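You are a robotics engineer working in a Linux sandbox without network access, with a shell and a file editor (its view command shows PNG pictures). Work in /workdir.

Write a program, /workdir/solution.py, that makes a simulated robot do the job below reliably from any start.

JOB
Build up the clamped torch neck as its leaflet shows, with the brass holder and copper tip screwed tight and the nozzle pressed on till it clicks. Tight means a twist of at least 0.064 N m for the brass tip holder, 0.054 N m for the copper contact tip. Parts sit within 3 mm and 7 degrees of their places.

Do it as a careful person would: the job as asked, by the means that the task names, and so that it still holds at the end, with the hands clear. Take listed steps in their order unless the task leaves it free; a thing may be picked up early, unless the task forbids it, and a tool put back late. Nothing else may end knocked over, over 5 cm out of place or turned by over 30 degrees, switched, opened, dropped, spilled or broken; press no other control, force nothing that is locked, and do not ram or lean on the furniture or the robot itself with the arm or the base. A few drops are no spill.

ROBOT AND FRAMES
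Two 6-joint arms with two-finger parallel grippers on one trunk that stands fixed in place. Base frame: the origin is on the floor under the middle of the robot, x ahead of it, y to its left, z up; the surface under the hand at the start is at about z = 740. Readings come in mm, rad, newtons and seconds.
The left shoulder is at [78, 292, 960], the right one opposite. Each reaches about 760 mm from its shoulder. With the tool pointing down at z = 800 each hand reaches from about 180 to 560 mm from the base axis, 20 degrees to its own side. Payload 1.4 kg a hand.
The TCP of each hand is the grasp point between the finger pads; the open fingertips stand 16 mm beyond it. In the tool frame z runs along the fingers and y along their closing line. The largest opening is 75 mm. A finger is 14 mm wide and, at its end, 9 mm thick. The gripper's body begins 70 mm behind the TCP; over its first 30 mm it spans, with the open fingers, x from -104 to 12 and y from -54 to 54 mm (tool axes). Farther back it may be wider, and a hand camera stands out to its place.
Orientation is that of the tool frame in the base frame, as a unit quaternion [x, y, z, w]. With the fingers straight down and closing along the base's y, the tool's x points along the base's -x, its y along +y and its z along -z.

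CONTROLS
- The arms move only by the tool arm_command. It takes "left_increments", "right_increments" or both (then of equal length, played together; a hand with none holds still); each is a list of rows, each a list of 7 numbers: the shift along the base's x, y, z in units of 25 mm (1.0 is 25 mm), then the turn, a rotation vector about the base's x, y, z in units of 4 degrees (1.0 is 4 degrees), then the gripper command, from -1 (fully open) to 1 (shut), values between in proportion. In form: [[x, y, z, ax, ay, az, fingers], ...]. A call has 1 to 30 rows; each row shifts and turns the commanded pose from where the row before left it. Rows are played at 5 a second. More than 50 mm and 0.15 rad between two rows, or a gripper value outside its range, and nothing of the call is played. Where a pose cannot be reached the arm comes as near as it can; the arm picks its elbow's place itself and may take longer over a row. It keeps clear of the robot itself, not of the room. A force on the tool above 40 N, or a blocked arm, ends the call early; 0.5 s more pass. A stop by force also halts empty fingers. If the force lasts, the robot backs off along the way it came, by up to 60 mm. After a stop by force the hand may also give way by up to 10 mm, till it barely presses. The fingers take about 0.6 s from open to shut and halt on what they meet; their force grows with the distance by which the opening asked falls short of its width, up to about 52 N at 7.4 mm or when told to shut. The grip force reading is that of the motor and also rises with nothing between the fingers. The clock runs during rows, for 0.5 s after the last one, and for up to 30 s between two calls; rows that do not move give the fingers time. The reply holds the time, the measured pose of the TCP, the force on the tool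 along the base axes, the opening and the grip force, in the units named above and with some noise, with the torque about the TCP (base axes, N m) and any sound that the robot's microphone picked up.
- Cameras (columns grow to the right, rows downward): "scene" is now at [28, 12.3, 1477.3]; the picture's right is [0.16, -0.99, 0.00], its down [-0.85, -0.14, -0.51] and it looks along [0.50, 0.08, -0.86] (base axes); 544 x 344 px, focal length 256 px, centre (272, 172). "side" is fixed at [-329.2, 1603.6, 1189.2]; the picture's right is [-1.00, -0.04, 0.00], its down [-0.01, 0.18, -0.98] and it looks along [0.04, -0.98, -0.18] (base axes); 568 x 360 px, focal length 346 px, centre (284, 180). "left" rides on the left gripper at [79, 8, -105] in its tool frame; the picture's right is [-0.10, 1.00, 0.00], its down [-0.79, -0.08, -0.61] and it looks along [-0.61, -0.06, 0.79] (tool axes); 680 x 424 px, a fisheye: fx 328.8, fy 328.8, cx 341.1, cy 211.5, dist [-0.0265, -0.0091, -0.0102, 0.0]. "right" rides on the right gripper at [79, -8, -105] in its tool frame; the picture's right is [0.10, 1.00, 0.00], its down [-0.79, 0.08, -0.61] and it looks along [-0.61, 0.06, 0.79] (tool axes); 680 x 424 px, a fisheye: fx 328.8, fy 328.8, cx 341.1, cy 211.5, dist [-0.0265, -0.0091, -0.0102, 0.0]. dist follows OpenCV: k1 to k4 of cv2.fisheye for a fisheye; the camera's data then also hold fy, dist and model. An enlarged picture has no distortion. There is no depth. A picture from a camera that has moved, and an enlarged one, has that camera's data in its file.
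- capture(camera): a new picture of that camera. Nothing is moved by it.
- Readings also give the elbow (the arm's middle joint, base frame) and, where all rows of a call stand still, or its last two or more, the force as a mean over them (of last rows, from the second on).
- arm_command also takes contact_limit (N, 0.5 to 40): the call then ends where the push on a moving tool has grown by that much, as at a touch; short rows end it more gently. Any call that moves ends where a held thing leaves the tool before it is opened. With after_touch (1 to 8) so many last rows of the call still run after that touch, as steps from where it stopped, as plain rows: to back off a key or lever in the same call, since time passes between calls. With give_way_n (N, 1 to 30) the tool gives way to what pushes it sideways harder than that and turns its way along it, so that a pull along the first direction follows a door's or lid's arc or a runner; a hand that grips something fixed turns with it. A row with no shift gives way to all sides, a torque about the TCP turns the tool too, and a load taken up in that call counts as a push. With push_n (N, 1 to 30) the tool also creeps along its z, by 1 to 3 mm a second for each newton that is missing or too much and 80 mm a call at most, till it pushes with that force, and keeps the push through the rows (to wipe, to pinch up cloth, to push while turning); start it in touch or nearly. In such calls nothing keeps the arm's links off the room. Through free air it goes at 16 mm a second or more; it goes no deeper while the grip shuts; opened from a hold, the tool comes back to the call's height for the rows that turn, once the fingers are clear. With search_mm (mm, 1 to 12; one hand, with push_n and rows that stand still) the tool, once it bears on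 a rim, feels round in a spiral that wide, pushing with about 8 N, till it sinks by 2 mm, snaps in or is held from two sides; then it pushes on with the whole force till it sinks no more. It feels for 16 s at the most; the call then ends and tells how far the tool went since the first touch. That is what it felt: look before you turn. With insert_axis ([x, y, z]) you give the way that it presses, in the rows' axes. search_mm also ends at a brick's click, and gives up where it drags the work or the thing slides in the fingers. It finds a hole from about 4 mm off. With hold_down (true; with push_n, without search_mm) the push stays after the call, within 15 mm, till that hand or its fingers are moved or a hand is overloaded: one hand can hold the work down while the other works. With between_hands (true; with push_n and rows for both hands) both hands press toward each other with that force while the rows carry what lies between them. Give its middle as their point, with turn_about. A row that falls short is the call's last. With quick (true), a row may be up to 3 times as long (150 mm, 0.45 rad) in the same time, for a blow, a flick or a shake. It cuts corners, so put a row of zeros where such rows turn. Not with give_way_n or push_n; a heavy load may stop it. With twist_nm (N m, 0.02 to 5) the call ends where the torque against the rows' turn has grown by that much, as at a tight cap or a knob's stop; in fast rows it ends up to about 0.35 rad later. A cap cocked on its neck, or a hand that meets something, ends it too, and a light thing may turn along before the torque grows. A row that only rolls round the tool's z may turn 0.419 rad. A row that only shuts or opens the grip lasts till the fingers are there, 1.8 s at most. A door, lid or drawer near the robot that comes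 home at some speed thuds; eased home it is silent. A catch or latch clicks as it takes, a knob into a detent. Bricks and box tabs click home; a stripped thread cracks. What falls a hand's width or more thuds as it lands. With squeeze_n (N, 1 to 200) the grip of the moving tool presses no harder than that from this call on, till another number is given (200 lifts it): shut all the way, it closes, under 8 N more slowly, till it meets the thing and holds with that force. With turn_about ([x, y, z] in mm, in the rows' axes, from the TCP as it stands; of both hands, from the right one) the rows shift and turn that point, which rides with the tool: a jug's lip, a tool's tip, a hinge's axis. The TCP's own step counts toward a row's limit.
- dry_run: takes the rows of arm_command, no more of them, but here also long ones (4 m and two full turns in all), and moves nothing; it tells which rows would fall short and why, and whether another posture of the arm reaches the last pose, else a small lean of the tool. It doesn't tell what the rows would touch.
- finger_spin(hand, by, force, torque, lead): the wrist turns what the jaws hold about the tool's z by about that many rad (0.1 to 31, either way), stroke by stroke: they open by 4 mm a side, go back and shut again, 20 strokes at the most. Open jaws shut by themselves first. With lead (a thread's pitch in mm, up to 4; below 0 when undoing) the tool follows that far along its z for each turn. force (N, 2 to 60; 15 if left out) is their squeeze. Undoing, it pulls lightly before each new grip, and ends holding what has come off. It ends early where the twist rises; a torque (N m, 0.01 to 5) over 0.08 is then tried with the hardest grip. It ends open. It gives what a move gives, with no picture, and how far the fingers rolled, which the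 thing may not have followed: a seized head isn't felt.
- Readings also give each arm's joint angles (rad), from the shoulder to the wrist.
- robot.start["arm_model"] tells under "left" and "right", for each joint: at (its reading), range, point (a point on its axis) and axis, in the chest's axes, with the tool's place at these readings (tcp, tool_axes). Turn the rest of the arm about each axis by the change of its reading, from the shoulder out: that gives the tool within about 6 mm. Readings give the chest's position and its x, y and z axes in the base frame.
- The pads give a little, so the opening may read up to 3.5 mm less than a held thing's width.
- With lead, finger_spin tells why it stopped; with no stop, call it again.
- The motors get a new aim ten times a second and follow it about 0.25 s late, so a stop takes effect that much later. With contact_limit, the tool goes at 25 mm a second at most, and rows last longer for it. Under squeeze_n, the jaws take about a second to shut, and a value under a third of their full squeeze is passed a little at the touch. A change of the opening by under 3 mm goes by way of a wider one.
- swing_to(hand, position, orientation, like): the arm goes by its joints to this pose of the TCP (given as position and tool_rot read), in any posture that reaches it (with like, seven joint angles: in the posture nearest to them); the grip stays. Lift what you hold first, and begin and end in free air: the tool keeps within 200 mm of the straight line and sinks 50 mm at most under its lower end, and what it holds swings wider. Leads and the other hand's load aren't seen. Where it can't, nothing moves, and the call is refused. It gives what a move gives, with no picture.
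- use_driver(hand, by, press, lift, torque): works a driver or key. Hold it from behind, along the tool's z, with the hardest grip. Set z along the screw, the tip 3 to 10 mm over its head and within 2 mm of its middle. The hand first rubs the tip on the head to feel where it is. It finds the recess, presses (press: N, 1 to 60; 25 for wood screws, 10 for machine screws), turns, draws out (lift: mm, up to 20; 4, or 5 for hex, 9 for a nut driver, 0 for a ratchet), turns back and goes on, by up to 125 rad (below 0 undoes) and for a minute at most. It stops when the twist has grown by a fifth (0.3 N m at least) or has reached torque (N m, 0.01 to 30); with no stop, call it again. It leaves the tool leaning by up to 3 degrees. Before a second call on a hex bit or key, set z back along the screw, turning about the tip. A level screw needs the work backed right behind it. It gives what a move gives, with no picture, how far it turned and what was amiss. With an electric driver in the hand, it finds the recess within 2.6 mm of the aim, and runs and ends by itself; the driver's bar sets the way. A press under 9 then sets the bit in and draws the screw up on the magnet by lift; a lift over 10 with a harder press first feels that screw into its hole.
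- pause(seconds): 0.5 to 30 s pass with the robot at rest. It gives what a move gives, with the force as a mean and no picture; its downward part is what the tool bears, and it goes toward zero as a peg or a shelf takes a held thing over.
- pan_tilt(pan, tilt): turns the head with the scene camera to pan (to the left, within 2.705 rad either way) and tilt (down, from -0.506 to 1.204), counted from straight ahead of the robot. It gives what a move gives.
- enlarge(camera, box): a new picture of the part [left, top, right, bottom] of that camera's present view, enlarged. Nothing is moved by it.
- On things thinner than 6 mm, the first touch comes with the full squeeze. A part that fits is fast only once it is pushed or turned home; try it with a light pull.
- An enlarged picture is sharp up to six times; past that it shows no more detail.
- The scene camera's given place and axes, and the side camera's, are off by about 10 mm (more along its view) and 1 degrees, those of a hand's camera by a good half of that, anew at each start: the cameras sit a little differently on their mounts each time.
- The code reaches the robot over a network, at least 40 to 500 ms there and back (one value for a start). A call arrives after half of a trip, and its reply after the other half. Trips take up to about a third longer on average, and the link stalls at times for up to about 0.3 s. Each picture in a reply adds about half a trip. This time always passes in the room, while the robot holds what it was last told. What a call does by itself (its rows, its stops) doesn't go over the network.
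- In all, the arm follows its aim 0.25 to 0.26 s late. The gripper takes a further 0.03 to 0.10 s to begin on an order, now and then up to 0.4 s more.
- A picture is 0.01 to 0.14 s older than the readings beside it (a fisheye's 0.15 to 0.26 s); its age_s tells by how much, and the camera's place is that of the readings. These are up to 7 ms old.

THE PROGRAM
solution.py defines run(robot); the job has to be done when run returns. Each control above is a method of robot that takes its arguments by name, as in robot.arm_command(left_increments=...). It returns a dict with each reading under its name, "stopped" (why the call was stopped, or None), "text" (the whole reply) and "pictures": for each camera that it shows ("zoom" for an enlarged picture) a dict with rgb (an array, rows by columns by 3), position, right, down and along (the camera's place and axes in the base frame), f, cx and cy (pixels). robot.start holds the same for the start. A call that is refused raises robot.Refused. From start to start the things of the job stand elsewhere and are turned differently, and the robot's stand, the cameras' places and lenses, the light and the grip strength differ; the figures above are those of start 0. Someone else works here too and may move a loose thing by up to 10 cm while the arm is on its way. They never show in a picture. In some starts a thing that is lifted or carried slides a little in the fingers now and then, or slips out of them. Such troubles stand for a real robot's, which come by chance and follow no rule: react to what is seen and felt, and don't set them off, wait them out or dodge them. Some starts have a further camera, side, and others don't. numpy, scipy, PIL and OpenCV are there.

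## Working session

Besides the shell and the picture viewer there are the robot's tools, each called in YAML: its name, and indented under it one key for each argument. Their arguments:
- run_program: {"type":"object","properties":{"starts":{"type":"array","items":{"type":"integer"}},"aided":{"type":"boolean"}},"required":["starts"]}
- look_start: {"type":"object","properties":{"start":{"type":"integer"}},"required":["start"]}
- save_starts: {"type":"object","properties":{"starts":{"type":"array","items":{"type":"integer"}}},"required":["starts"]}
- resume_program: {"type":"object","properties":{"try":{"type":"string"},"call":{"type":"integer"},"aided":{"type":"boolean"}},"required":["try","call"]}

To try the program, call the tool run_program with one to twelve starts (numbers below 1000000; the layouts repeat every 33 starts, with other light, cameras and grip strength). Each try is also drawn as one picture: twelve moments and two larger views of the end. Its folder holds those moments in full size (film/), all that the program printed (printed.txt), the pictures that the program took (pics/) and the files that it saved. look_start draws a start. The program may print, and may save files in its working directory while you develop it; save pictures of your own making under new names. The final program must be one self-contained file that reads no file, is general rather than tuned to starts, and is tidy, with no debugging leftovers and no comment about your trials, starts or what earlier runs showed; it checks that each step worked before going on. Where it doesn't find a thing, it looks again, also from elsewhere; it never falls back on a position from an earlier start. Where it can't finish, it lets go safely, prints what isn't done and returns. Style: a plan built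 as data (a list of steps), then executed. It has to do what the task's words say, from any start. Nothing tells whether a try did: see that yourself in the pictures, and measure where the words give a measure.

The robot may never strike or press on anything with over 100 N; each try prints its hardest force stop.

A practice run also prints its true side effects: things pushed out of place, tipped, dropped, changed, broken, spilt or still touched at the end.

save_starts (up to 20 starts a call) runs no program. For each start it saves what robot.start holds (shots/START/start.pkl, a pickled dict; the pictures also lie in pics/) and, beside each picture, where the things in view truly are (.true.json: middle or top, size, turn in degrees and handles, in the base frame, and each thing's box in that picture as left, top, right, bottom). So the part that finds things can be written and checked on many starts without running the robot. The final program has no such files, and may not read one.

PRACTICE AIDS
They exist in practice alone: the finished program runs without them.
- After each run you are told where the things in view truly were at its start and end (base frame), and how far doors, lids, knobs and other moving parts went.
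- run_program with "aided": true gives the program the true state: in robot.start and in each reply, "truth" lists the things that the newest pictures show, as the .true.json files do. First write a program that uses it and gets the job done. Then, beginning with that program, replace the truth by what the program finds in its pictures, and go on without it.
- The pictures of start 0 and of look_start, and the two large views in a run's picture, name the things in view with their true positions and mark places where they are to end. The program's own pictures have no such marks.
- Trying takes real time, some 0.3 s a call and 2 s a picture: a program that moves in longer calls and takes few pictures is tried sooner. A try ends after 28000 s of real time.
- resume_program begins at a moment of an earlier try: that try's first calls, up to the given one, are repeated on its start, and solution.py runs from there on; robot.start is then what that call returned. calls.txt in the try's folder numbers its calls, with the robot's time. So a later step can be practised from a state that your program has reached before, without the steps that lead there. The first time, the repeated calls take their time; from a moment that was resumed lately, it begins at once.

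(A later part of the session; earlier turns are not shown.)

```bash
cd /workdir; cat src/k_work.py src/l_job.py
```

```text
# ---------------------------------------------------------------- handling the parts

# Where a part is aimed at each try to put it on, in mm forwards and to the left
AIMS = ((0, 0), (-1.5, 0), (0, 1.2), (0, -1.2), (1.5, 0), (-3, 0), (-1, 2.2), (-1, -2.2), (3, 0), (0, 0))
SEATED = 1.3    # how far over its seat a part that is home may seem to be


def pick_up(arms, arm, part, grasp, place):
    """Looks at a part from close by, grips it and lifts it; gives where to set it down on the way, if need be."""
    arm.shift = np.zeros(3)
    try:
        for _ in range(3):
            arm.opening = grasp.opening
            arm.travel(grasp.hover)
            sight_loose(arm, part, 16)
            fetch = plan_fetch(arms, part, [arm], grasp.hand)
            if fetch is None:
                raise Trouble(f"the {arm.side} hand finds no grip on the {part.name}")
            former, (_, grasp, place) = grasp, fetch
            if angle_between(former.hand, grasp.hand) < 20 * DEG:
                break
        else:
            raise Trouble(f"it is not clear how the {part.name} lies")
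    finally:
        part.tried.append(grasp.hand)
    part.pose, arm.opening = grasp.foot, grasp.opening
    arm.line(grasp.hover, 8, trim=0.5)
    arm.line(backed(grasp.hand, CLOSE_LOOK), 6, trim=0.5)
    sight_loose(arm, part, 5)
    arm.line(backed(grasp.hand, 5), 3, trim=0.5)
    arm.settle(grasp.hand, 2)
    if abs(part.pose[2, 2]) < 0.1 and carry(grasp.hand, FINGERTIP)[:, 2].min() > part.pose[2, 3] - 6:
        arm.touch_down(grasp.hand, 9, 0.0)
    hand = raised(grasp.hand, arm.pose[2, 3] - grasp.hand[2, 3])
    arm.shut(FULL_SQUEEZE)
    arm.load, arm.hold, part.pose, part.lifted = part, inverse(hand) @ part.pose, None, True
    arm.line(raised(grasp.hand, 35), 6, trim=0.5)
    measure_hold(arm)
    return place


def push_clear(arm, part, start, shift):
    """Pushes a part along the bench with the shut fingertips; it has to be looked for after that."""
    arm.shift, arm.opening = np.zeros(3), 24.0
    arm.travel(backed(start, 36))
    sight_loose(arm, part, 16)
    arm.open(PUSHING_GAP)
    arm.line(backed(start, 5), 3, trim=0.5)
    arm.settle(start, 2)
    part.pose = None
    arm.line(frame(shift) @ arm.aim, 2)
    arm.withdraw(backed(frame(-6 * unit(shift)) @ arm.aim, 45))


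def set_down(arm, place):
    """Lowers the held part at a place till the table takes it, and leaves it there."""
    part, arm.shift = arm.load, np.zeros(3)
    arm.travel(raised(place.hand, 35))
    if not arm.holds(part):
        raise Trouble(f"the {part.name} is no longer between the fingers")
    see_hold(arm)
    R = (place.hand @ arm.hold)[:3, :3]
    place.foot = frame(place.foot[:3, 3], swing(R[:, 2], place.foot[:3, 2]) @ R)
    place.hand = place.foot @ inverse(arm.hold)
    arm.settle(raised(place.hand, 12), 4)
    arm.touch_down(place.hand, 14, 0.5)
    arm.open(place.opening)
    part.pose = frame(place.foot[:3, 3], part.level(place.foot[:3, :3]))
    arm.withdraw(backed(arm.aim, 10 + np.linalg.norm(difference(place.hover, place.hand)[:3])))


def check_hold(arm):
    """Makes sure that the held part can be put on as it lies in the fingers; gives the frame to do it in."""
    reach, base = stance(arm, arm.load, arm.hold)
    if reach < 0 or purchase(arm.load, inverse(arm.hold)) < 2:
        raise Trouble(f"the {arm.load.name} lies badly in the fingers")
    return base


def take_bearings(arm):
    sight_neck(arm)
    measure_hold(arm)
    check_hold(arm)


def put_on(arm):
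    """Feels the held part on to the neck, lowers it till it rests and lets go."""
    part, bench, arm.shift = arm.load, arm.bench, np.zeros(3)
    base = check_hold(arm)

    def at(forward, height, tilt=0.0, left=0.0):
        return poised(arm.hold, base @ frame([forward, left, part.mouth + height], rotation([0, -tilt * DEG, 0])))

    def foot():
        return (inverse(base) @ arm.pose @ arm.hold)[:3, 3] - part.mouth * UP

    arm.travel(at(0, bench.summit + 20 - part.mouth))
    for height in (bench.summit + 8 - part.mouth, 9):
        take_bearings(arm)
        arm.line(at(0, height), 4, trim=0.5)
    rest = part.loose - part.mouth
    for ahead, left in AIMS:
        way = np.add(part.way, [ahead, 0, 0])
        arm.line(at(*way[0] + [0, 4, 0], left), 3, trim=0.5)
        take_bearings(arm)
        arm.line(at(*way[0], left), 1.2, trim=np.array([0.5, 0.5, 0.9, 0.5, 0.5, 0.5]))
        arm.follow([at(*key, left) for a, b in zip(way, way[1:])
                    for key in np.linspace(a, b, int(max(abs(b - a) / [1.2, 1.2, 2.5])) + 2)[1:]])
        if foot()[2] < way[-1, 1] / 2 + 0.5 and np.hypot(*foot()[:2]) < 5:
            arm.follow([at(0, height) for height in np.linspace(way[-1, 1], rest, int(abs(rest - way[-1, 1]) / 2) + 2)])
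            measure_hold(arm)
            if foot()[2] < min(rest + 5, rest / 2):
                break
        forward, left, _ = foot()
        arm.line(at(forward, 8, 0, left), 2)
    else:
        raise Trouble(f"the {part.name} does not go on")
    part.pose = spun(heading((arm.pose @ arm.hold)[:3, 0]), bench.top + part.loose * UP)
    part.mounted = True
    arm.open(2 * part.radius + 14)
    arm.withdraw(backed(arm.aim, 45))
    sight_mounted(arm, part)


class Wrench:
    """A hand at a part on the neck; it turns about the neck's axis, and angles count from the middle of its sweep."""
    STROKE, PITCH = 60 * DEG, 1.0

    def __init__(self, arm, part, higher, leans, sweep):
        self.arm, self.part, self.sweep, self.low = arm, part, sweep, part.low + higher
        self.height, self.angle, self.opening = part.pose[2, 3] - arm.bench.top[2], 0.0, 2 * part.radius + 12
        arm.opening, arm.shift = self.opening, np.zeros(3)
        body, found = hand_spheres(30, arm.chain.sign)[FINGER_SPHERES:], []
        for (rank, self.lean), turn in product(enumerate(leans), np.arange(-20, 21, 10) * DEG):
            self.centre = arm.outward(arm.bench.top) + turn
            hands = [self.hand(angle) for angle in (-sweep, 0, sweep)]
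            room = min(arm.bench.clearance(placed(body, hand)) for hand in hands)
            merit = min(arm.reach(*hands), 0.13, (room - 6) / 50) - rank / 100 - abs(turn) / 100
            found.append((merit, self.lean, self.centre))
        _, self.lean, self.centre = max(found)

    def hand(self, angle, down=0.0):
        foot = frame(self.arm.bench.top + (self.height - down) * UP)
        return foot @ grip(self.centre + angle, self.lean * DEG, self.low)

    def come_near(self):
        goal = self.hand(self.angle)
        if angle_between(self.arm.aim, goal) > 5 * DEG or np.linalg.norm(difference(self.arm.aim, goal)[:3]) > 55:
            self.arm.travel(backed(goal, 45))

    def sight(self):
        """Measures the part, and leaves the open fingers round it; gives how far it is over its seat."""
        self.come_near()
        self.height = sight_mounted(self.arm, self.part)
        self.come_near()
        self.arm.line(self.hand(self.angle), 6, trim=0.5)
        return self.height - self.part.seat

    def turn(self, angle, down=0.0, trim=0.0):
        angles = np.linspace(self.angle, angle, int(abs(angle - self.angle) / (7.6 * DEG)) + 2)[1:]
        self.angle = angle
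        self.arm.follow([self.hand(step, down) for step in angles], trim)

    def shut(self, squeeze):
        self.arm.shut(squeeze)
        if not self.arm.holds(self.part):
            raise Trouble(f"the fingers have missed the {self.part.name}")

    def stroke(self, start, squeeze, length=STROKE, pieces=1, give=np.inf):
        """Grips, turns clockwise and opens; gives the twists felt, and whether the jaws were forced apart by give."""
        self.turn(start, trim=0.5)
        if squeeze:
            self.shut(squeeze)
        narrowest, twists = self.arm.gap, []
        for angle in np.linspace(start, max(start - length, -self.sweep), pieces + 1)[1:]:
            self.turn(angle, down=1.5)
            lever = (self.arm.pose[:3, 3] - self.arm.bench.top) / 1000
            twists.append(self.arm.read("wrist_torque")[2] + np.cross(lever, self.arm.read("force"))[2])
            narrowest = min(narrowest, self.arm.gap)
            if forced := self.arm.gap > narrowest + give:
                break
        if squeeze:
            self.arm.open(self.opening)
            self.height = max(self.part.seat, self.height - self.PITCH * (start - self.angle) / (2 * np.pi))
        return twists, forced

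    def leave(self):
        self.arm.withdraw(backed(self.arm.aim, 45))


def screw_by_flats(arm, part):
    """Screws a hexagon on till it forces the jaws apart and no longer follows them, which takes over 0.1 N m.

    Both its ends look alike, but only one takes the stud: the other slips right down over it and turns freely."""
    wrench, before, free_strokes = Wrench(arm, part, 0, (45, 50, 55, 60), 40 * DEG), None, 0
    for _ in range(10):
        left, yaw = wrench.sight(), heading(part.pose[:3, 0])
        if before is not None and abs(wrapped(yaw - before, 60 * DEG)) < 5 * DEG and left < SEATED:
            return wrench.leave()
        if left < SEATED and free_strokes >= 16:
            part.pose, part.mounted, part.end_known = part.end_for_end(part.pose), False, True
            raise Trouble(f"the {part.name} is upside down")
        start = wrapped(yaw + 20 * DEG - wrench.centre, 60 * DEG) + 10 * DEG
        for count in range(12 if left > 3 else 8):
            near_seat = wrench.height < part.seat + SEATED
            _, forced = wrench.stroke(start, 20, pieces=4 if near_seat else 1, give=0.5)
            if forced and near_seat:
                break
            start = wrench.angle + wrench.STROKE
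        before = yaw if forced and count == 0 else None
        free_strokes = free_strokes + count + 1 if left < SEATED and not forced else 0
    raise Trouble(f"the {part.name} does not come tight")


def screw_by_friction(arm, part, tight):
    """Screws a round part down to its seat, till the hardest grip slips on it at more than the twist called tight."""
    wrench = Wrench(arm, part, 3, (45, 50, 55, 60), 30 * DEG)
    left = wrench.sight()
    for _ in range(6):
        for _ in range(int(6 * max(left, 0) / wrench.PITCH) + 2):
            wrench.stroke(30 * DEG, FULL_SQUEEZE)
        if wrench.sight() < SEATED:
            gripping, idle = ([wrench.stroke(18 * DEG, squeeze, 36 * DEG, 3)[0] for _ in range(4)]
                              for squeeze in (FULL_SQUEEZE, 0))
            twist = np.mean(gripping, 0).max() - np.mean(idle)
            print(f"The {part.name} resists a twist of {twist:.3f} N m.")
            if twist > tight:
                return wrench.leave()
        left = wrench.height - part.seat
    raise Trouble(f"the {part.name} does not come tight")


def press_home(arm, part):
    """Pushes a part straight down, harder and harder, till it clicks."""
    wrench = Wrench(arm, part, 8, (35, 40, 45, 50, 55, 60), 0.0)
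    for _ in range(4):
        left = wrench.sight()
        if left < (2 if "snap" in arm.link.heard else 0.6):
            return wrench.leave()
        wrench.shut(FULL_SQUEEZE)
        start, sunk = arm.pose[2, 3], 0.0
        for force in np.arange(2, 31, 1.5):
            arm.push(wrench.hand(0, sunk), -force * UP)
            sunk = start - arm.pose[2, 3]
            if "snap" in arm.link.heard or sunk > left + 6:
                break
        arm.line(wrench.hand(0, sunk), 4)
        arm.open(wrench.opening)
        part.pose = raised(part.pose, -min(sunk, left))
    raise Trouble(f"the {part.name} does not click home")


# ---------------------------------------------------------------- the job

HOOK_ON = ((-3.5, 4, 15), (-3.5, -1.5, 15), (-0.5, -3, 15), (1.5, -4, 14), (1, -6.5, 6), (0.3, -9, 1))
SLIDE_IN = ((-3, 3, 0), (-3, -1.5, 0), (-1.5, -3.5, 0), (1, -4, 0), (0, -6, 0))
HOOK_OVER = ((-2.5, 4, 10), (-2.5, -1.2, 10), (-0.5, -2.5, 10), (1.5, -3.5, 9), (1, -6.5, 4), (0.3, -9, 1))


def torch_parts():
    """The parts, those that are easiest to tell in a picture first."""
    return [
        Part("insulator ring", RING, 29, 12, (0, 12), 1.2, (0.83, 0.14), True, 0, -28, -28, HOOK_ON),
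        Part("copper contact tip", TIP, 10, 34, (8, 27), 11, (0.56, 0.46), False, 26, 21, 18, SLIDE_IN),
        Part("brass tip holder", HOLDER, 12, 26, (0, 26), 9, (0.17, 0.65), True, 7.85, 3, 0, SLIDE_IN),
        Part("nozzle", NOZZLE, 27, 76, (0, 54), 16, None, False, 24, -5, -16, HOOK_OVER),
        Part("gas diffuser", DIFFUSER, 20, 24, (0, 24), 4, (0.03, 0.06), True, 26, 0, 0, HOOK_ON)]


class Job:
    """The robot at the bench."""
    LIKELY, SURE = 0.55, 0.72   # merits of a find
    NEAR, WIDE = (range(-260, 0, 80), range(-300, 200, 80)), (range(-260, 80, 80), range(-620, 280, 80))

    def __init__(self, robot):
        self.link, self.bench = Link(robot), Bench(torch_parts())
        self.head, self.arms = Head(self.link), [Arm(self.link, side, self.bench) for side in ("left", "right")]

    def rise(self):
        for arm in self.arms:
            arm.rise()

    def survey(self):
        """Finds the neck, and then the parts."""
        bench, head = self.bench, self.head
        for point in (None, [500, 0, TABLE], [400, 450, TABLE], [400, -450, TABLE]):
            for guess in clamp_guesses(head.glance(point)):
                head.glance(carry(guess, [-90, -50, -NECK_HEIGHT]))
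                fit = fit_clamp(head.study(carry(guess, list(product((-70, 70), (-200, 60), (-150, 30))))), guess)
                if fit.score > 0.7:
                    head.error = levelling(head.wide, fit.pose)
                    bench.neck = head.error @ fit.pose
                    self.arms.sort(key=lambda arm: np.linalg.norm(bench.top - arm.chain.shoulder))
                    return self.look_over(self.NEAR)
        raise Trouble("the clamped neck is not in sight")

    def look_over(self, area):
        """Finds the peg board and the loose parts in an area, with the head; gives the merit of each find."""
        bench, places, merits = self.bench, self.bench.spots(*area), {}
        self.head.glance()
        view = self.head.study(np.vstack([places + corner for corner in product((-50, 50), (-50, 50), (0, 60))]))
        board = find_board(view, bench.neck)
        bench.board = bench.board if board is None else board
        finder = Finder(view, bench, 80, 0.7)
        for part in bench.parts:
            if not part.mounted:
                merits[part], pose = finder.find(part, places)
                if merits[part] > (self.LIKELY if part.pose is None else self.SURE):
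                    part.pose = pose
        return merits

    def search(self, part):
        """Looks for a lost part with the head, then on the neck, then from above with the hands' cameras."""
        self.rest()
        best = self.look_over(self.WIDE)[part], part.pose
        if best[0] > self.SURE:
            return
        part.pose = None
        if part.lifted and seek_on_neck(self.take(self.arms[0]), part):
            return
        spots = list(self.bench.spots((-20, -180), (-40, 140, -220, -400)))
        for spot in ([] if best[1] is None else [np.r_[part.middle(best[1])[:2], TABLE]]) + spots:
            if best[0] <= self.SURE:
                best = max(best, self.look_down(part, spot), key=lambda find: find[0])
        if best[0] <= self.LIKELY:
            raise Trouble(f"the {part.name} is nowhere to be seen")
        part.pose = best[1]

    def look_down(self, part, spot):
        """The best (merit, pose) of a part round a spot on the table, as the nearer hand's camera sees it."""
        arm = self.take(min(self.arms, key=lambda arm: np.linalg.norm(spot - arm.chain.shoulder)))
        arm.shift, arm.opening, turn = np.zeros(3), 10.0, arm.random.uniform(-30, 30)
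        beyond = carry(spun(arm.outward(spot) + turn * DEG, spot), [80, 0, 0])
        if not any(face(arm, beyond, turn, lean, 190) for lean in (-10, 10, 30)):
            return 0.0, None
        places = spot + list(product(range(-100, 101, 40), range(-100, 101, 40), (0,)))
        return Finder(arm.look(places, 20), self.bench, 40, 5.0).find(part, places)

    def rest(self, but=None):
        for arm in self.arms:
            if arm is not but:
                arm.rest()

    def take(self, arm):
        """Makes an arm ready for work, with the other one out of its way."""
        self.rest(but=arm)
        if not arm.calibrated:
            calibrate(arm)
        return arm

    def mount(self, part):
        """Fetches a part, pushing it clear or changing the grip on the table if need be, and puts it on the neck."""
        for _ in range(4):
            if part.pose is None:
                self.search(part)
            if part.mounted:
                return
            fetch = plan_fetch(self.arms, part, self.arms)
            if fetch is None:
                arm, start, shift = plan_push(self.arms, part)
                push_clear(self.take(arm), part, start, shift)
                continue
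            arm, grasp, place = fetch
            place = pick_up(self.arms, self.take(arm), part, grasp, place)
            if place is None:
                return put_on(arm)
            set_down(arm, place)
        raise Trouble(f"no good grip has been found on the {part.name}")

    def recover(self):
        """After trouble, gets the hands empty and clear."""
        for arm in self.arms:
            if arm.load is not None and arm.holds(arm.load):
                arm.withdraw(raised(arm.aim, 40))
                place = resting_place(arm, arm.load, arm.hold)
                if place is None:
                    raise Trouble(f"there is no place to put the {arm.load.name} down")
                set_down(arm, place)
            elif abs(arm.q - RAISED)[1:].max() > 0.1:
                arm.open(max(arm.opening, arm.gap + 12))
                arm.withdraw(backed(arm.aim, 40))

    def let_go(self):
        if self.bench.neck is not None:
            self.recover()
            self.rest()

    def do(self, name, fasten=None, *arguments):
        part = next(part for part in self.bench.parts if part.name == name)
        if not part.mounted:
            self.mount(part)
        if fasten:
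            fasten(self.take(self.arms[0]), part, *arguments)

    def attempt(self, action, *arguments):
        """Carries out a step, beginning anew after trouble; gives whether it was done."""
        for count in range(8):
            try:
                if count and self.bench.neck is not None:
                    self.recover()
                action(self, *arguments)
                return True
            except (Trouble, ArithmeticError, LookupError, ValueError, cv2.error) as trouble:
                print(f"Trouble: {trouble}.")
        return False


PLAN = [
    ("raise the arms out of the head's view", Job.rise),
    ("find the neck and the parts", Job.survey),
    ("slide the insulator ring over the neck", Job.do, "insulator ring"),
    ("set the brass tip holder on the stud", Job.do, "brass tip holder"),
    ("screw the brass tip holder tight", Job.do, "brass tip holder", screw_by_flats),
    ("slide the gas diffuser over the holder", Job.do, "gas diffuser"),
    ("set the copper contact tip in the holder", Job.do, "copper contact tip"),
    ("screw the copper contact tip tight", Job.do, "copper contact tip", screw_by_friction, 0.054),
    ("slide the nozzle over the tip", Job.do, "nozzle"),
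    ("press the nozzle on till it clicks", Job.do, "nozzle", press_home),
    ("take the hands away", Job.rest)]


def run(robot):
    job = Job(robot)
    for index, (words, *step) in enumerate(PLAN):
        if not job.attempt(*step):
            job.attempt(Job.let_go)
            print("Not done:", "; ".join(step[0] for step in PLAN[index:]))
            return
        print("Done:", words)
```

```bash
cd /workdir; cat devrun.py; cat dbg.py; cat stress.sol; cat t23.py t25.py t28.py; cat lg.sh ims.py; ls runs | tail -30
```

```text
"""Development wrapper: logs what lib does. solution.py = 'from devrun import *'."""
from dbg import *
import sys,lib,time,builtins,traceback
IMS=[];S={'n':0,'job':None,'t0':time.time()}
LOG=open('log.txt','w') if os.getcwd()!='/workdir' else None
def log(*a):
    j=S['job'];print('[%d %.0fs]'%(S['n'],j.link.readings['time'] if j else 0),*a,file=LOG,flush=True)
def both(*a): builtins.print(*a);log(*a)
lib.print=lambda *a:(log if str(a[0]).startswith('Done') else both)(*a)
def wrap(owner,name,after=None,before=None):
    f=getattr(owner,name)
    def g(*a,**k):
        if before: before(*a,**k)
        r=f(*a,**k)
        if after: after(r,*a,**k)
        return r
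    setattr(owner,name,g)
def tr(part):
    t=truth(S['job'].link,part.name);return t and (t['centre'],t['yaw'],t['tilt'],t['foot_top_z'])
def keep(tag,view,items):
    im=np.ascontiguousarray(draw(view,items));im=cv2.resize(im,None,fx=.5,fy=.5,interpolation=cv2.INTER_AREA)
    cv2.putText(im,'%d %s'%(S['n'],tag),(2,12),0,.4,(255,255,0));os.makedirs('ims',exist_ok=True);Image.fromarray(im).save('ims/%04d.png'%S['n'])
def counted(self,control,**k):
    S['n']+=1
wrap(lib.Link,'call',before=counted,after=lambda r,self,control,**k:[log('  !!',control,l) for l in r['text'].split('\n') if l.startswith(('heard','stopped')) or 'fall short' in l or 'out of reach' in l])
wrap(lib.Arm,'look',lambda v,*a,**k:S.update(view=v))
wrap(lib.Arm,'learn',before=lambda arm,v,f:(log('  neck',arm.side[0],dd(f.pose,arm.bench.neck),'%.2f'%f.score,f.count),keep('neck %.2f'%f.score,v,[(arm.bench.stack(1),f.pose)])))
wrap(lib,'sight_neck',lambda r,arm,*a,**k:r or (log('  NECK NOT SEEN'),keep('NO neck',S['view'],[(NECK,arm.bench.neck)])))
wrap(lib.Arm,'find_fingers',lambda r,arm:(log('  fingers',r,dd(arm.fingers,frame())),keep('fingers',S['view'],[(Fingers(arm.gap),S['view'].pose@inverse(arm.mount)@arm.fingers)])))
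wrap(lib,'see_part',lambda f,arm,part,pose,*a:(log('  see',part.name,'held' if arm.load else 'on' if part.mounted else 'loose',dd(f.pose,pose),'%.2f'%f.score,f.count,'| rel',f.pose[:3,3]-arm.bench.top,'gap',arm.gap,tr(part)),keep('%s %.2f'%(part.name[-6:],f.score),S['view'],[(part.shape,f.pose)])))
def desc(arm,g,part):
    h=inverse(g.foot)@g.hand;lean=np.degrees(np.arctan2(-h[2,0],-h[2,2]));tips=carry(h,FINGERTIP)
    return f"{arm.side[0]} c{g.cost:.0f} l{lean:.0f} lo{tips[:,2].min():.0f} o{g.opening-2*part.radius:.0f} p{purchase(part,h):.0f} {show(g.hand)}"
wrap(lib,'plan_fetch',lambda r,arms,part,*a:log(' plan',part.name,r and desc(r[0],r[1],part),r and r[2] and 'RELAY '+show(r[2].foot),'at',carry(inverse(arms[0].bench.neck),part.middle(part.pose)).round()))
wrap(lib,'plan_push',lambda r,arms,part:both(' plan PUSH',part.name,r[0].side,show(r[1]),r[2]))
def foot(arm):
    top=arm.bench.top;Rr=rotation(-arm.outward(top)*UP);P=arm.pose@arm.hold
    return np.r_[Rr@(P[:3,3]-top),np.degrees((Rr@P[:3,2])[:2])]
wrap(lib.Arm,'follow',lambda r,arm,poses,*a,**k:arm.load and np.linalg.norm(foot(arm)[:2])<15 and log('   foot',foot(arm),'miss',dd(arm.pose,poses[-1])[:3],'F',arm.read('force')))
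wrap(lib.Arm,'shut',lambda r,arm,sq:S.get('w') or log('  shut gap',arm.gap,arm.read('grasp_force'),'miss',dd(arm.pose,arm.aim)[:3],'F',arm.read('force')))
wrap(lib.Arm,'settle',lambda r,arm,goal,*a:log('  settled',dd(arm.pose,goal)[:3],'F',arm.read('force')))
wrap(lib.Arm,'touch_down',lambda r,arm,goal,*a:log('  touched',dd(arm.pose,goal)[:3],'F',arm.read('force')))
wrap(lib.Arm,'travel',lambda r,arm,*a:log('  travel',arm.side[0],arm.q,'shift',arm.shift))
wrap(lib.Job,'look_over',lambda r,job,*a:[log(' found',p.name,p.pose is not None and (p.middle(p.pose),round(tilt_of(p.pose)/DEG)),tr(p)) for p in job.bench.parts if not p.mounted])
wrap(lib.Finder,'find',lambda r,F,part,*a:log('  merit',part.name,'%.2f'%r[0]))
wrap(lib.Wrench,'stroke',lambda r,w,start,*a,**k:(S.update(w=0),log('  stroke %.0f..%.0f'%(start/DEG,w.angle/DEG),np.array(r[0]),r[1],np.array(S['g']),'miss',S['m'])),lambda *a,**k:S.update(w=1,g=[]))
wrap(lib.Wrench,'turn',lambda r,w,*a,**k:S.get('w') and (S['g'].append(w.arm.gap),S.update(m=dd(w.arm.pose,w.arm.aim)[:3])))
wrap(lib.Arm,'push',lambda r,arm,pose,f:log('  push',-f[2],'z %.1f'%(arm.pose[2,3]-arm.bench.top[2]),dd(arm.pose,pose),'F',arm.read('force')))
wrap(lib.Wrench,'__init__',lambda r,w,*a,**k:log(' wrench lean',w.lean))
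wrap(lib.Job,'__init__',lambda r,job,robot:S.update(job=job))
def snapshot(job,*step):
    k=[tuple(s[1:]) for s in lib.PLAN].index(step) if step in [tuple(s[1:]) for s in lib.PLAN] else 99
    r,w=job.link.robot,getattr(job.head,'wide',None);job.link.robot=job.head.wide=None
    ids={id(getattr(lib,n)):n for n in('NECK','RING','HOLDER','DIFFUSER','TIP','NOZZLE')}
    class P(pickle.Pickler):
        def persistent_id(s,o): return ids.get(id(o))
    P(open('step%d.pkl'%k,'wb')).dump((job.link,job,S['n']));job.link.robot,job.head.wide=r,w
    log('STEP',k,'real %.0f'%(time.time()-S['t0']))
wrap(lib.Job,'attempt',before=snapshot)
_play=lib.Arm.play
def play(arm,aims,*a,**k):
    if arm.load is not None and arm.load.name in S.get('drop',[]) and len(aims)>9:
        S['drop'].remove(arm.load.name);rng=np.random.default_rng(int(arm.link.readings['time']*10))
        _play(arm,aims[:rng.integers(1,len(aims)-2)]);o=arm.opening;arm.opening=arm.gap+6
        log('DROP',arm.load.name,carry(inverse(arm.bench.neck),arm.pose[:3,3])+143*UP)
        _play(arm,[arm.asked]*4);arm.opening=o;_play(arm,[arm.asked]*4)
        S['force']=S.get('pushes');raise Trouble('test drop')
    return _play(arm,aims,*a,**k)
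lib.Arm.play=play
_pf=lib.plan_fetch
def pf(arms,part,*a):
    if S.get('force') and part.lifted: S['force']=False;return None
    return _pf(arms,part,*a)
lib.plan_fetch=pf
class Abort(Exception): pass
def shown(*a):
    S['lost']=S.get('lost',0)+('nowhere' in a[0] or 'neither' in a[0])
    if S['lost']>=3:
        both(*a);snapshot(S['job']);raise Abort()
    if sys.exc_info()[0] not in (None,Trouble): log(traceback.format_exc())
    (log if str(a[0]).startswith('Done') or 'test drop' in a[0] else both)(*a)
lib.print=shown
def run(robot,resume=None,steps=None,drop=(),pushes=False):
    S['pushes']=pushes
    S['drop']=[NAMES[n].replace('conical ','') for n in drop]
    if resume:
        link,job,S['n']=load(resume,robot);S['job']=job
        for a in job.arms: a.steady,a.random=False,np.random.default_rng(0)
        for p,new in zip(job.bench.parts,torch_parts()): p.way,p.low,p.letdowns=new.way,new.low,getattr(p,'letdowns',[])
    else: job=lib.Job(robot)
    try:
        for k in steps or range(len(lib.PLAN)):
            if not job.attempt(*lib.PLAN[k][1:]):
                both('NOT DONE',lib.PLAN[k][0]);job.attempt(lib.Job.let_go);return
        both('ALL DONE real %.0f s, %d calls'%(time.time()-S['t0'],S['n']))
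    except Abort: both('ABORTED')
    except Exception: both(traceback.format_exc())
from lib import *
from PIL import Image
import pickle
np.set_printoptions(precision=2,suppress=True,linewidth=170)
def draw(view,items,zoom=1,crop=None,flip=True,gamma=0.75):
    im=cv2.resize(view.rgb,None,fx=zoom,fy=zoom,interpolation=cv2.INTER_CUBIC)
    im=(255*(im/255.)**gamma).astype(np.uint8);pts=[]
    for shape,pose in items:
        _,px,n=view.outline(shape,pose,0.6)
        if not len(px): continue
        d,w=[x[:,0] for x in view.edges_near(px,n,1.5)];pts.append(px)
        for uv,r,ww in zip(px,d,w):
            u,v=np.round((uv+.5)*zoom-.5).astype(int)
            cv2.circle(im,(int(u),int(v)),1 if zoom>1 else 0,(0,255,0) if abs(r)<1.2 and ww>.3 else (255,0,255),-1)
    if crop and pts:
        p=np.vstack(pts);c=((p.min(0)+p.max(0))/2*zoom).astype(int);w,h=crop
        im=np.pad(im,((h,h),(w,w),(0,0)))[c[1]+h-h//2:c[1]+h+h//2,c[0]+w-w//2:c[0]+w+w//2]
    return im[::-1,::-1] if flip else im
def sheet(ims,cols,path='/workdir/v/a.png'):
    h=max(i.shape[0] for i in ims);w=max(i.shape[1] for i in ims);rows=-(-len(ims)//cols)
    W=np.zeros((rows*h,cols*w,3),np.uint8)
    for k,i in enumerate(ims): W[k//cols*h:k//cols*h+i.shape[0],k%cols*w:k%cols*w+i.shape[1]]=i
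    Image.fromarray(W).save(path)
import lib,os,copy
NAMES={'ring':'insulator ring','holder':'brass tip holder','diffuser':'gas diffuser','tip':'copper contact tip','nozzle':'conical nozzle'}
mkparts=torch_parts
def truth(link,name):
    return next((t for t in link.readings.get('truth',[]) if name in t['name']),None)
def from_truth(link,bench):
    for p in bench.parts:
        t=truth(link,p.name)
        if t and not p.mounted: p.pose=frame([*t['centre'][:2],t['foot_top_z'][0]],rotation(UP*t['yaw']*DEG))
    t=truth(link,'blue peg board')
    if t: bench.board=frame([*t['centre'][:2],740],rotation(UP*t['yaw']*DEG))
def save(name,link,*objs):
    r=link.robot;link.robot=None
    ids={id(getattr(lib,n)):n for n in('NECK','RING','HOLDER','DIFFUSER','TIP','NOZZLE')}
    class P(pickle.Pickler):
        def persistent_id(s,o): return ids.get(id(o))
    P(open(name,'wb')).dump((link,)+objs);link.robot=r

def load(name,robot):
    class U(pickle.Unpickler):
        def persistent_load(s,n): return getattr(lib,n)
    o=U(open(name,'rb')).load();o[0].robot=robot
    if robot is not None: o[0].readings.update({k:v for k,v in robot.start.items() if k!='pictures'})
    return o
def show(T): return f"{T[:3,3]} z{np.degrees(T[:2,2])} yaw {np.degrees(heading(T[:3,0])):.1f}"
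def dd(a,b): return difference(a,b)*[1,1,1,57.3,57.3,57.3]
import json,glob
def picfile(path):
    p=json.load(open(path[:-4]+'.json'));p['rgb']=np.asarray(Image.open(path).convert('RGB'));return p
NECKS={0:(558,-25,0),1:(558,75,0),2:(558,75,0),3:(558,-25,0),5:(558,175,0),6:(508,25,0),8:(518,-59,-45),9:(518,-59,-45),10:(508,25,0),11:(589,-59,-45),12:(518,-59,-45),13:(483,-307,-45),14:(589,-59,-45),15:(508,75,0),16:(412,448,45),17:(558,25,0),18:(508,125,0),19:(589,-59,-45)}
def surveys(which=None):
    for n in which or NECKS:
        pics,T=pickle.load(open(sorted(glob.glob(f'/workdir/runs/03[012]_start{n}/survey.pkl'))[-1],'rb'))
        yield n,[View(*p,shrink=2) for p in pics],T
def callpic(run,call):
    calls=[l.split() for l in open(f'/workdir/runs/{run}/calls.txt') if l[0].isdigit()]
    k=sum(c[-1] in('capture','enlarge') for c in calls if int(c[0])<=call)
    fs=[f for f in sorted(glob.glob(f'/workdir/runs/{run}/pics/*.png'),key=lambda f:int(os.path.basename(f).split('_')[0])) if not os.path.basename(f).startswith('000')]
    return picfile(fs[k-1])
def replay(job,run,first):
    """Makes the link hand out the recorded pictures from this call on."""
    n=[first-1];calls={int(l.split()[0]):l.split()[-1] for l in open(f'/workdir/runs/{run}/calls.txt') if l[0].isdigit()}
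    def call(control,**k):
        n[0]+=1
        while calls[n[0]]!=control: n[0]+=1
        p=callpic(run,n[0]) if control in('capture','enlarge') else None
        return {'pictures':{'scene':p,'zoom':p},'text':'','stopped':None}
    job.link.call=call
def near(view,shape,pose,half=38,zoom=4):
    c=np.round(view.project(carry(pose,[0,0,10]))).astype(int);x0,y0=np.maximum(c-half,0)
    v=View({'rgb':np.ascontiguousarray(view.rgb[y0:y0+2*half,x0:x0+2*half]),'f':view.f,'cx':view.centre[0]+.5-x0,'cy':view.centre[1]+.5-y0},view.pose,view.blockers)
    return draw(v,[(shape,pose)],zoom,None,False)
import sys,os; sys.path.insert(0,'/workdir')
import devrun
def run(robot):
    n=int(os.getcwd().split('start')[-1])
    devrun.run(robot,drop=[['ring','tip'],['holder','nozzle'],['diffuser','nozzle']][n%3] if n!=31 else [],pushes=n%2==0 )
from dbg import *
import time
link,job,n=load('runs/049_start31/step8.pkl',None);b=job.bench;part=b.parts[3]
replay(job,'049_start31',490)
part.pose=None
ims=[];F=lib.Finder.merit
def merit(self,p,fit):
    m=F(self,p,fit)
    print('%.2f score %.2f'%(m,fit.score),fit.count,p.middle(fit.pose),fit.pose[:3,2],np.percentile(self.likeness(carry(fit.pose, p.skin(1.2))), 60))
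    if np.linalg.norm(p.middle(fit.pose)[:2]-[425,253])<40: ims.append(near(self.view,p.shape,fit.pose,150,1))
    return m
lib.Finder.merit=merit
C=lib.candidates
def cand(view,shape,poses,radius):
    r=C(view,shape,poses,radius)
    if shape is NOZZLE and r and r[0][0]>0.25: print('   ',carry(inverse(b.neck),part.middle(poses[0])),[(round(m,2),part.middle(p),p[:3,2]) for m,p in r[:1]])
    return r

print(show(b.board));t=time.time()
job.look_over(job.WIDE);print(show(b.board),time.time()-t)
if ims: sheet(ims[:8],4)
from dbg import *
import time,collections
link,job,n=load('runs/049_start31/step99.pkl',None);b=job.bench;part=b.parts[3];arm=job.arms[0]
rng=np.random.default_rng(0)
for k in range(4):
    part.letdowns=[];part.tried=[];arm.shift=np.zeros(3);t=time.time()
    part.pose=part.about(np.array([436.86,248.13,753.5])+k*np.r_[rng.normal(0,.5,2),0],lying(np.arctan2(.63,-.78)+k*rng.normal(0,.005)))
    try:
        a,g,pl=plan_fetch(job.arms,part,job.arms);print(a.side,g.cost,show(g.hand),carry(g.hand,FINGERTIP)[:,2],pl and show(pl.foot),time.time()-t)
    except Trouble as e: print(e,time.time()-t)
from dbg import *
def pose(p,zx,zy,yaw):
    z=np.array([np.radians(zx),np.radians(zy),0]);z[2]=-np.sqrt(1-z@z);h=np.array([np.cos(yaw*DEG),np.sin(yaw*DEG),0]);h[2]=-(h@z)/z[2];x=unit(h)
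    return frame(p,np.c_[x,np.cross(z,x),z])
for T,gap in ((pose([0,0,761.74],11.85,29.07,35.2),34),(pose([0,0,761.74],29.47,-10.83,-52.8),34),(pose([0,0,758.71],-15.09,-15.26,-134.7),34),(pose([0,0,758.36],-28.65,0,180),34)):
    S=hand_spheres(gap,1);P=placed(S,T);d=P[:,2]-P[:,3]-740
    print(T[2,:3]);
    for k in np.argsort(d)[:14]: print('  ',S[k],round(d[k],1),end=';')
    print();print('  body',d[64:].min(),S[64+d[64:].argmin()])
#!/bin/bash
# lg.sh START [from to] [grep pattern]: part of the last log of that start (or of the run folder given)
f=/workdir/runs/$1/log.txt; [ -f $f ] || f=$(ls /workdir/runs/*_start$1/log.txt | tail -1)
awk -v a=${2:-0} -v b=${3:-99999} '{n=substr($1,2)+0} n>=a&&n<=b' $f | grep -v 'so far' | grep -E "${4:-.}" | sed -E 's/ +/ /g; s/\[ /[/g; s/ \]/]/g; s/\.0([],])/\1/g; s/insulator |brass tip |copper contact |gas //' | cut -c1-${W:-170}
import sys,glob
from dbg import *
d=sys.argv[1] if not sys.argv[1].isdigit() else None
if d is None: d=sorted(glob.glob('runs/*_start'+sys.argv[1]))[-1]
lo,hi=map(int,sys.argv[2:4]) if len(sys.argv)>3 else (0,9999)
f=[x for x in sorted(glob.glob(d+'/ims/*.png')) if lo<=int(x[-8:-4])<=hi][:24]
ims=[np.asarray(Image.open(x))[:300] for x in f];sheet(ims,min(4,len(ims)));print(len(f))
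046_start52
046_start74
046_start78
047_start36
048_start20
048_start21
048_start22
048_start23
048_start24
048_start25
048_start26
048_start27
048_start28
048_start29
048_start30
048_start31
049_start18
049_start25
049_start31
049_start41
049_start6
049_start8
050_start0
050_start1
050_start10
050_start11
050_start14
050_start15
050_start2
050_start31
```

```bash
cd /workdir; W=200 ./lg.sh 050_start10 640 1030 'plan|Trouble|settled|touched|shut|see |found|DROP|merit' | head -90
```

```text
[650 1134s] merit nozzle 0.90
[650 1134s] found nozzle (array([420.41, -33.57, 753.54]), 90) ([422, -35, 753], 56, 90, [736, 770])
[650 1134s] plan nozzle l c0 l105 lo16 o14 p17 [404.08 -23.12 758.81] z[12.5 -7.99] yaw 147.4 RELAY [403.16 157.36 753.5] z[57.3 0.] yaw 0.0 at [-85. -60. -129.]
[655 1174s] see nozzle loose [0.93 -0.25 0.71 0.05 0.08 0.41] 0.75 568 | rel [-114.77 -42.1 -128.75] gap 40.8 ([422, -35, 753], 56, 90, [736, 770])
[655 1174s] plan nozzle l c0 l105 lo17 o14 p17 [405.02 -23.88 758.77] z[12.55 -7.9] yaw 147.8 RELAY [403.16 157.36 753.5] z[57.3 0.] yaw 0.0 at [-85. -60. -130.]
[659 1184s] see nozzle loose [-0.35 -0.13 0.06 0.13 0.2 -0.15] 0.76 533 | rel [-116.19 -42.21 -129.44] gap 40.8 ([422, -35, 753], 56, 90, [736, 770])
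[662 1189s] settled [0.14 -0.12 0.48] F [2.6 -2.3 2.5]
[663 1190s] shut gap 25.3 50.0 miss [-0.08 -0.39 0.04] F [2. -2. 2.5]
[666 1194s] see nozzle held [-1.36 0.83 1.14 0.14 0.22 0.1] 0.70 429 | rel [-117.48 -40.09 -97.19] gap 25.3 ([422, -33, 783], 56, 90, [767, 800])
[671 1206s] see nozzle held [-0. 0.16 0.18 0.04 4.5 0.15] 0.69 434 | rel [-103.31 128.73 -92.79] gap 25.3 ([444, 154, 785], 90, 94, [766, 805])
[672 1206s] see nozzle held [0.12 -0.03 0.85 0.03 4.51 0.12] 0.74 434 | rel [-103.28 128.74 -92.81] gap 25.3 ([444, 154, 785], 90, 94, [766, 805])
[673 1206s] see nozzle held [0.18 -0.06 20.8 0.04 4.51 0.14] 0.74 433 | rel [-103.23 128.71 -92.86] gap 25.3 ([444, 155, 785], 90, 94, [766, 805])
[674 1206s] see nozzle held [1.47 -6.13 1.58 0.02 -3.9 1.6] 0.11 538 | rel [-101.94 122.64 -132.09] gap 25.3 ([444, 155, 785], 90, 94, [766, 805])
[678 1221s] settled [1.23 -0.09 0.07] F [-2.4 1.6 -0.4]
[689 1235s] touched [0.59 -0.18 1.14] F [-1.1 0.7 1.4]
[692 1240s] plan nozzle l c7 l76 lo16 o14 p20 [429.82 159.62 761.94] z[-13.86 -14.39] yaw 176.3 None at [-60. 130. -130.]
[697 1251s] see nozzle loose [0.87 0.24 1.31 0. 1.27 -0.08] 0.78 572 | rel [-100.06 128.85 -128.19] gap 41.5 ([447, 154, 753], 89, 90, [736, 770])
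[697 1251s] plan nozzle l c7 l76 lo16 o14 p20 [429.82 159.64 761.94] z[-13.88 -14.37] yaw 176.2 None at [-60. 130. -130.]
[701 1257s] see nozzle loose [0.28 -0.39 1.3 0. 1.06 -0.04] 0.83 571 | rel [-100.66 128.27 -128.2] gap 41.5 ([447, 154, 753], 89, 90, [736, 770])
[705 1264s] settled [-0.44 0.99 2.11] F [-0.4 1. 5.8]
[706 1265s] shut gap 26.0 50.1 miss [-1.44 0.55 -0.84] F [2.7 1.2 3.]
[707 1268s] Trouble: the left arm stopped short: stopped in row 6 (left hand): the held thing left the tool; the commanded pose is now the measured one.
[725 1278s] merit nozzle 0.57
[725 1278s] found nozzle (array([439.95, 168.1 , 753.27]), 90) ([446, 162, 754], 84, 90, [735, 773])
[730 1323s] see nozzle loose [2.74 -5.39 2.01 -0.72 0.29 0.] 0.36 211 | rel [2.74 -5.39 -2.99] gap 11.7 ([446, 162, 754], 84, 90, [735, 773])
[731 1323s] see nozzle loose [1.24 1.23 0.6 -0.11 -0.01 0.] 0.34 132 | rel [1.24 1.23 24.6] gap 11.7 ([446, 162, 754], 84, 90, [735, 773])
[736 1333s] see nozzle loose [-24.22 -9.71 -1.83 -8.19 6.67 -0.59] 0.43 328 | rel [-24.22 -9.71 -6.83] gap 11.7 ([446, 162, 754], 84, 90, [735, 773])
[737 1333s] see nozzle loose [-1.12 -2.32 -8.01 0.21 -0.14 -0.] 0.32 116 | rel [-1.12 -2.32 15.99] gap 11.7 ([446, 162, 754], 84, 90, [735, 773])
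[741 1342s] merit nozzle 0.82
[741 1342s] plan nozzle l c12 l76 lo16 o14 p26 [430.97 165.49 757.51] z[-13.86 1.2] yaw 175.1 None at [-59. 137. -130.]
[745 1362s] see nozzle loose [-2.48 1.58 2.45 0.11 1.37 0.33] 0.84 572 | rel [-102.18 140.62 -127.76] gap 41.1 ([446, 162, 754], 84, 90, [735, 773])
[745 1362s] plan nozzle l c12 l76 lo16 o14 p26 [430.96 165.43 758.23] z[-13.82 1.11] yaw 175.4 None at [-59. 137. -130.]
[749 1368s] see nozzle loose [0.61 -0.29 1.22 0.08 0.96 -0.1] 0.87 569 | rel [-99.1 138.53 -128.28] gap 41.1 ([446, 162, 754], 84, 90, [735, 773])
[752 1374s] settled [0.25 -0.18 -0.36] F [5.1 -1.7 1.3]
[753 1375s] shut gap 25.2 50.1 miss [0.01 0.08 -0.08] F [0.7 -1. 0.3]
[756 1379s] see nozzle held [0.01 1.84 0.13 -0.02 -0.21 -1.32] 0.05 367 | rel [-99. 140.59 -95.93] gap 0.0 ([440, 221, 754], 78, 90, [735, 772])
[757 1379s] see nozzle held [-0.4 9.27 0.96 -0.32 -3.67 -0.85] 0.16 383 | rel [-99.32 148.02 -95.19] gap 0.0 ([440, 221, 754], 78, 90, [735, 772])
[758 1379s] see nozzle held [8.96 10.33 7.45 0.12 1.38 -0.18] 0.19 335 | rel [-89.96 149.08 -108.7] gap 0.0 ([440, 221, 754], 78, 90, [735, 772])
[759 1379s] see nozzle held [14.44 13.8 4.68 -0.32 -3.24 -2.78] 0.15 360 | rel [-84.48 152.55 -131.47] gap 0.0 ([440, 221, 754], 78, 90, [735, 772])
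[759 1379s] Trouble: the nozzle cannot be made out between the fingers.
[777 1397s] merit nozzle 0.61
[777 1397s] found nozzle (array([424. , 225.36, 754.33]), 89) ([440, 221, 754], 78, 90, [735, 772])
[782 1442s] see nozzle loose [0.62 -4.08 2.16 -0.83 0.43 -0.] 0.25 333 | rel [0.62 -4.08 -2.84] gap 12.0 ([440, 221, 754], 78, 90, [735, 772])
[783 1442s] see nozzle loose [0.99 2.03 2.26 -0.28 0.41 -0.] 0.21 271 | rel [0.99 2.03 26.26] gap 12.0 ([440, 221, 754], 78, 90, [735, 772])
[788 1452s] see nozzle loose [9.09 -2.58 1.42 -0.41 0.22 -0.] 0.39 173 | rel [9.09 -2.58 -3.58] gap 12.0 ([440, 221, 754], 78, 90, [735, 772])
[789 1452s] see nozzle loose [5.19 0.07 -6.37 0.08 -0.03 0.] 0.32 118 | rel [5.19 0.07 17.63] gap 12.0 ([440, 221, 754], 78, 90, [735, 772])
[793 1464s] merit nozzle 0.81
[793 1464s] plan nozzle l c13 l76 lo16 o14 p14 [419.98 224.25 765.31] z[-11.79 16.73] yaw 173.4 None at [-68. 198. -130.]
[797 1478s] see nozzle loose [1.68 -0.17 1.85 0.06 0.33 0.15] 0.79 569 | rel [-108.25 203.31 -127.59] gap 41.2 ([440, 221, 754], 78, 90, [735, 772])
[797 1478s] plan nozzle l c12 l76 lo16 o14 p20 [419.99 225.21 761.94] z[-11.11 16.61] yaw 173.5 None at [-68. 198. -130.]
[801 1484s] see nozzle loose [0.26 0.11 0.9 0.21 1.14 -0.17] 0.73 571 | rel [-109.7 203.49 -128.6] gap 41.2 ([440, 221, 754], 78, 90, [735, 772])
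[805 1492s] settled [0.81 -0.36 2.24] F [5.1 -1.9 6.]
[806 1494s] shut gap 25.1 49.9 miss [-0.16 -0.3 -0.56] F [1.3 -0.8 4.3]
[807 1496s] Trouble: the nozzle is not between the fingers.
[825 1506s] merit nozzle 0.53
[825 1506s] found nozzle False ([437, 225, 754], 80, 90, [734, 773])
[830 1552s] see nozzle loose [-5.96 -6.67 0.48 -0.63 -0.1 -0.] 0.31 553 | rel [-5.96 -6.67 -4.52] gap 34.6 ([437, 225, 754], 80, 90, [734, 773])
[831 1552s] see nozzle loose [2.06 9.14 -3.54 -0.69 0.24 0.] 0.22 470 | rel [2.06 9.14 20.46] gap 34.6 ([437, 225, 754], 80, 90, [734, 773])
[836 1562s] see nozzle loose [7.49 8.82 -12.71 -2.53 -8.73 -0.23] 0.41 321 | rel [7.49 8.82 -17.71] gap 34.6 ([437, 225, 754], 80, 90, [734, 773])
[837 1562s] see nozzle loose [6.74 11.85 -3.86 2.11 -6.24 0.19] 0.39 362 | rel [6.74 11.85 20.14] gap 34.6 ([437, 225, 754], 80, 90, [734, 773])
[884 1652s] merit nozzle 0.24
[890 1688s] merit nozzle 0.52
[896 1722s] merit nozzle 0.26
[900 1747s] merit nozzle 0.19
[905 1780s] merit nozzle 0.27
[911 1818s] merit nozzle 0.58
[917 1856s] merit nozzle 0.43
[921 1885s] merit nozzle 0.22
[921 1885s] plan nozzle l c16 l76 lo16 o14 p14 [421.15 231.04 762.01] z[-15.88 -10.93] yaw 162.6 None at [-68. 198. -133.]
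[927 1922s] see nozzle loose [-2.23 1.54 6.68 0.38 2.51 5.06] 0.79 570 | rel [-111.62 206.94 -126.92] gap 41.4 ([437, 225, 754], 80, 90, [734, 773])
[927 1922s] plan nozzle l c17 l76 lo16 o14 p20 [420.75 229.09 761.94] z[-15.87 -12.14] yaw 167.7 None at [-68. 198. -130.]
[931 1928s] see nozzle loose [0.29 -0.43 0.68 0.17 1.15 0.09] 0.74 570 | rel [-109.75 201.67 -128.82] gap 41.4 ([437, 225, 754], 80, 90, [734, 773])
[935 1936s] settled [1.14 0.36 2.29] F [4.5 1. 5.2]
[936 1937s] shut gap 25.7 50.2 miss [0.1 -0.63 -0.58] F [1.2 1.2 3.7]
[937 1939s] Trouble: the nozzle is not between the fingers.
[955 1949s] merit nozzle 0.56
[955 1949s] found nozzle (array([418.59, 193.25, 752.56]), 91) ([426, 192, 754], -101, 90, [738, 770])
[960 1994s] see nozzle loose [5.34 -6.92 1.76 -0.34 0.37 -0.] 0.47 180 | rel [5.34 -6.92 -3.24] gap 11.7 ([426, 192, 754], -101, 90, [738, 770])
[961 1994s] see nozzle loose [1.02 0.6 0.51 -0.09 -0.04 -0.] 0.35 115 | rel [1.02 0.6 24.51] gap 11.7 ([426, 192, 754], -101, 90, [738, 770])
[966 2004s] see nozzle loose [1.35 1.22 -0.48 -0.07 -0.37 -0.] 0.29 424 | rel [1.35 1.22 -5.48] gap 11.7 ([426, 192, 754], -101, 90, [738, 770])
[967 2004s] see nozzle loose [2.54 -0.55 -6.92 0.09 -0.04 -0.] 0.27 118 | rel [2.54 -0.55 17.08] gap 11.7 ([426, 192, 754], -101, 90, [738, 770])
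[971 2016s] merit nozzle 0.51
[977 2047s] merit nozzle 0.38
[983 2081s] merit nozzle 0.52
[989 2114s] merit nozzle 0.34
[993 2140s] merit nozzle 0.21
[998 2175s] merit nozzle 0.30
[1004 2213s] merit nozzle 0.84
[1004 2213s] plan nozzle l c19 l76 lo16 o14 p14 [407.59 194.47 765.34] z[-11.39 16.67] yaw 173.4 None at [-81. 169. -130.]
[1008 2232s] see nozzle loose [0.08 0.44 2.66 0.16 0.89 0.27] 0.77 571 | rel [-122.16 174.12 -126.96] gap 41.3 ([426, 192, 754], -101, 90, [738, 770])
```

```bash
cd /workdir; W=200 ./lg.sh 050_start10 1004 1100 'plan|Trouble|settled|touched|shut|see |found|DROP|merit|!!' | head -24; python ims.py runs/050_start10 655 760; cat runs/050_start10/printed.txt
```

```text
[1004 2213s] merit nozzle 0.84
[1004 2213s] plan nozzle l c19 l76 lo16 o14 p14 [407.59 194.47 765.34] z[-11.39 16.67] yaw 173.4 None at [-81. 169. -130.]
[1008 2232s] see nozzle loose [0.08 0.44 2.66 0.16 0.89 0.27] 0.77 571 | rel [-122.16 174.12 -126.96] gap 41.3 ([426, 192, 754], -101, 90, [738, 770])
[1008 2232s] plan nozzle l c18 l76 lo16 o14 p20 [407.69 195.39 761.94] z[-11.15 16.58] yaw 173.7 None at [-81. 169. -130.]
[1012 2239s] see nozzle loose [0.22 0.03 0.6 0.21 1.18 -0.03] 0.75 569 | rel [-122.05 173.53 -128.9] gap 41.3 ([426, 192, 754], -101, 90, [738, 770])
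[1016 2246s] settled [0.32 -0.3 2.07] F [2.2 0. 6.3]
[1017 2247s] shut gap 26.1 50.4 miss [-0.53 -0.2 -0.77] F [4. -2.1 4.1]
[1020 2251s] see nozzle held [0.25 0.44 0.8 0.22 1.2 -0.29] 0.80 440 | rel [-120.6 173.44 -101.23] gap 26.1 ([427, 192, 781], -102, 90, [765, 797])
[1026 2263s] see nozzle held [-1.18 0.69 -0.97 0.15 1.05 0.01] 0.84 435 | rel [-4.17 4.2 69.15] gap 25.6 ([504, 27, 991], -131, 1, [952, 1029])
[1030 2268s] see nozzle held [-0.07 0.05 -0.03 -0.03 0.03 0.] 0.84 436 | rel [-2.66 1.23 58.96] gap 25.6 ([505, 24, 981], -131, 0, [943, 1019])
[1035 2275s] see nozzle held [1.17 -0.88 1.08 -0.53 -0.75 -0.01] 0.77 419 | rel [0.15 0.57 33.35] gap 25.6 ([501, 29, 953], -131, 11, [913, 993])
[1040 2288s] see nozzle held [-0.53 0.27 0.02 0.84 1.56 -0.] 0.79 397 | rel [-1.43 -0.25 -1.85] gap 25.5 ([506, 24, 918], -133, 1, [880, 957])
[1046 2295s] see nozzle on [-1.02 0.59 0.77 1.88 -0.06 0.] 0.88 532 | rel [-1.02 0.59 -4.23] gap 40.6 ([506, 24, 916], -133, 2, [878, 955])
[1051 2305s] see nozzle on [0.46 -0.3 0.05 1.42 -0.75 0.] 0.82 514 | rel [0.46 -0.3 -4.02] gap 38.5 ([506, 24, 916], -133, 2, [878, 955])
[1053 2311s] shut gap 25.4 50.0 miss [0.61 -0.58 1.95] F [-2. 1.4 0.5]
[1060 2320s] !! arm_command heard: snap
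[1065 2326s] see nozzle on [0.17 -0.04 0.39 0.01 0.76 -0.] 0.86 507 | rel [0.17 -0.04 -15.61] gap 39.6 ([506, 25, 905], -133, 1, [867, 943])
21
Trouble: the insulator ring lies badly in the fingers.
 plan PUSH brass tip holder left [450.49  90.72 755.31] z[ 34.99 -20.42] yaw -120.3 [-29.76  -3.76   0.  ]
The copper contact tip resists a twist of 0.152 N m.
 plan PUSH nozzle left [398.16  29.9  760.36] z[ 30.17 -27.04] yaw 138.1 [  9.27 -28.53   0.  ]
Trouble: the left arm stopped short: stopped in row 6 (left hand): the held thing left the tool; the commanded pose is now the measured one.
Trouble: the nozzle cannot be made out between the fingers.
Trouble: the nozzle is not between the fingers.
Trouble: the nozzle is not between the fingers.
ALL DONE real 2012 s, 1070 calls
```

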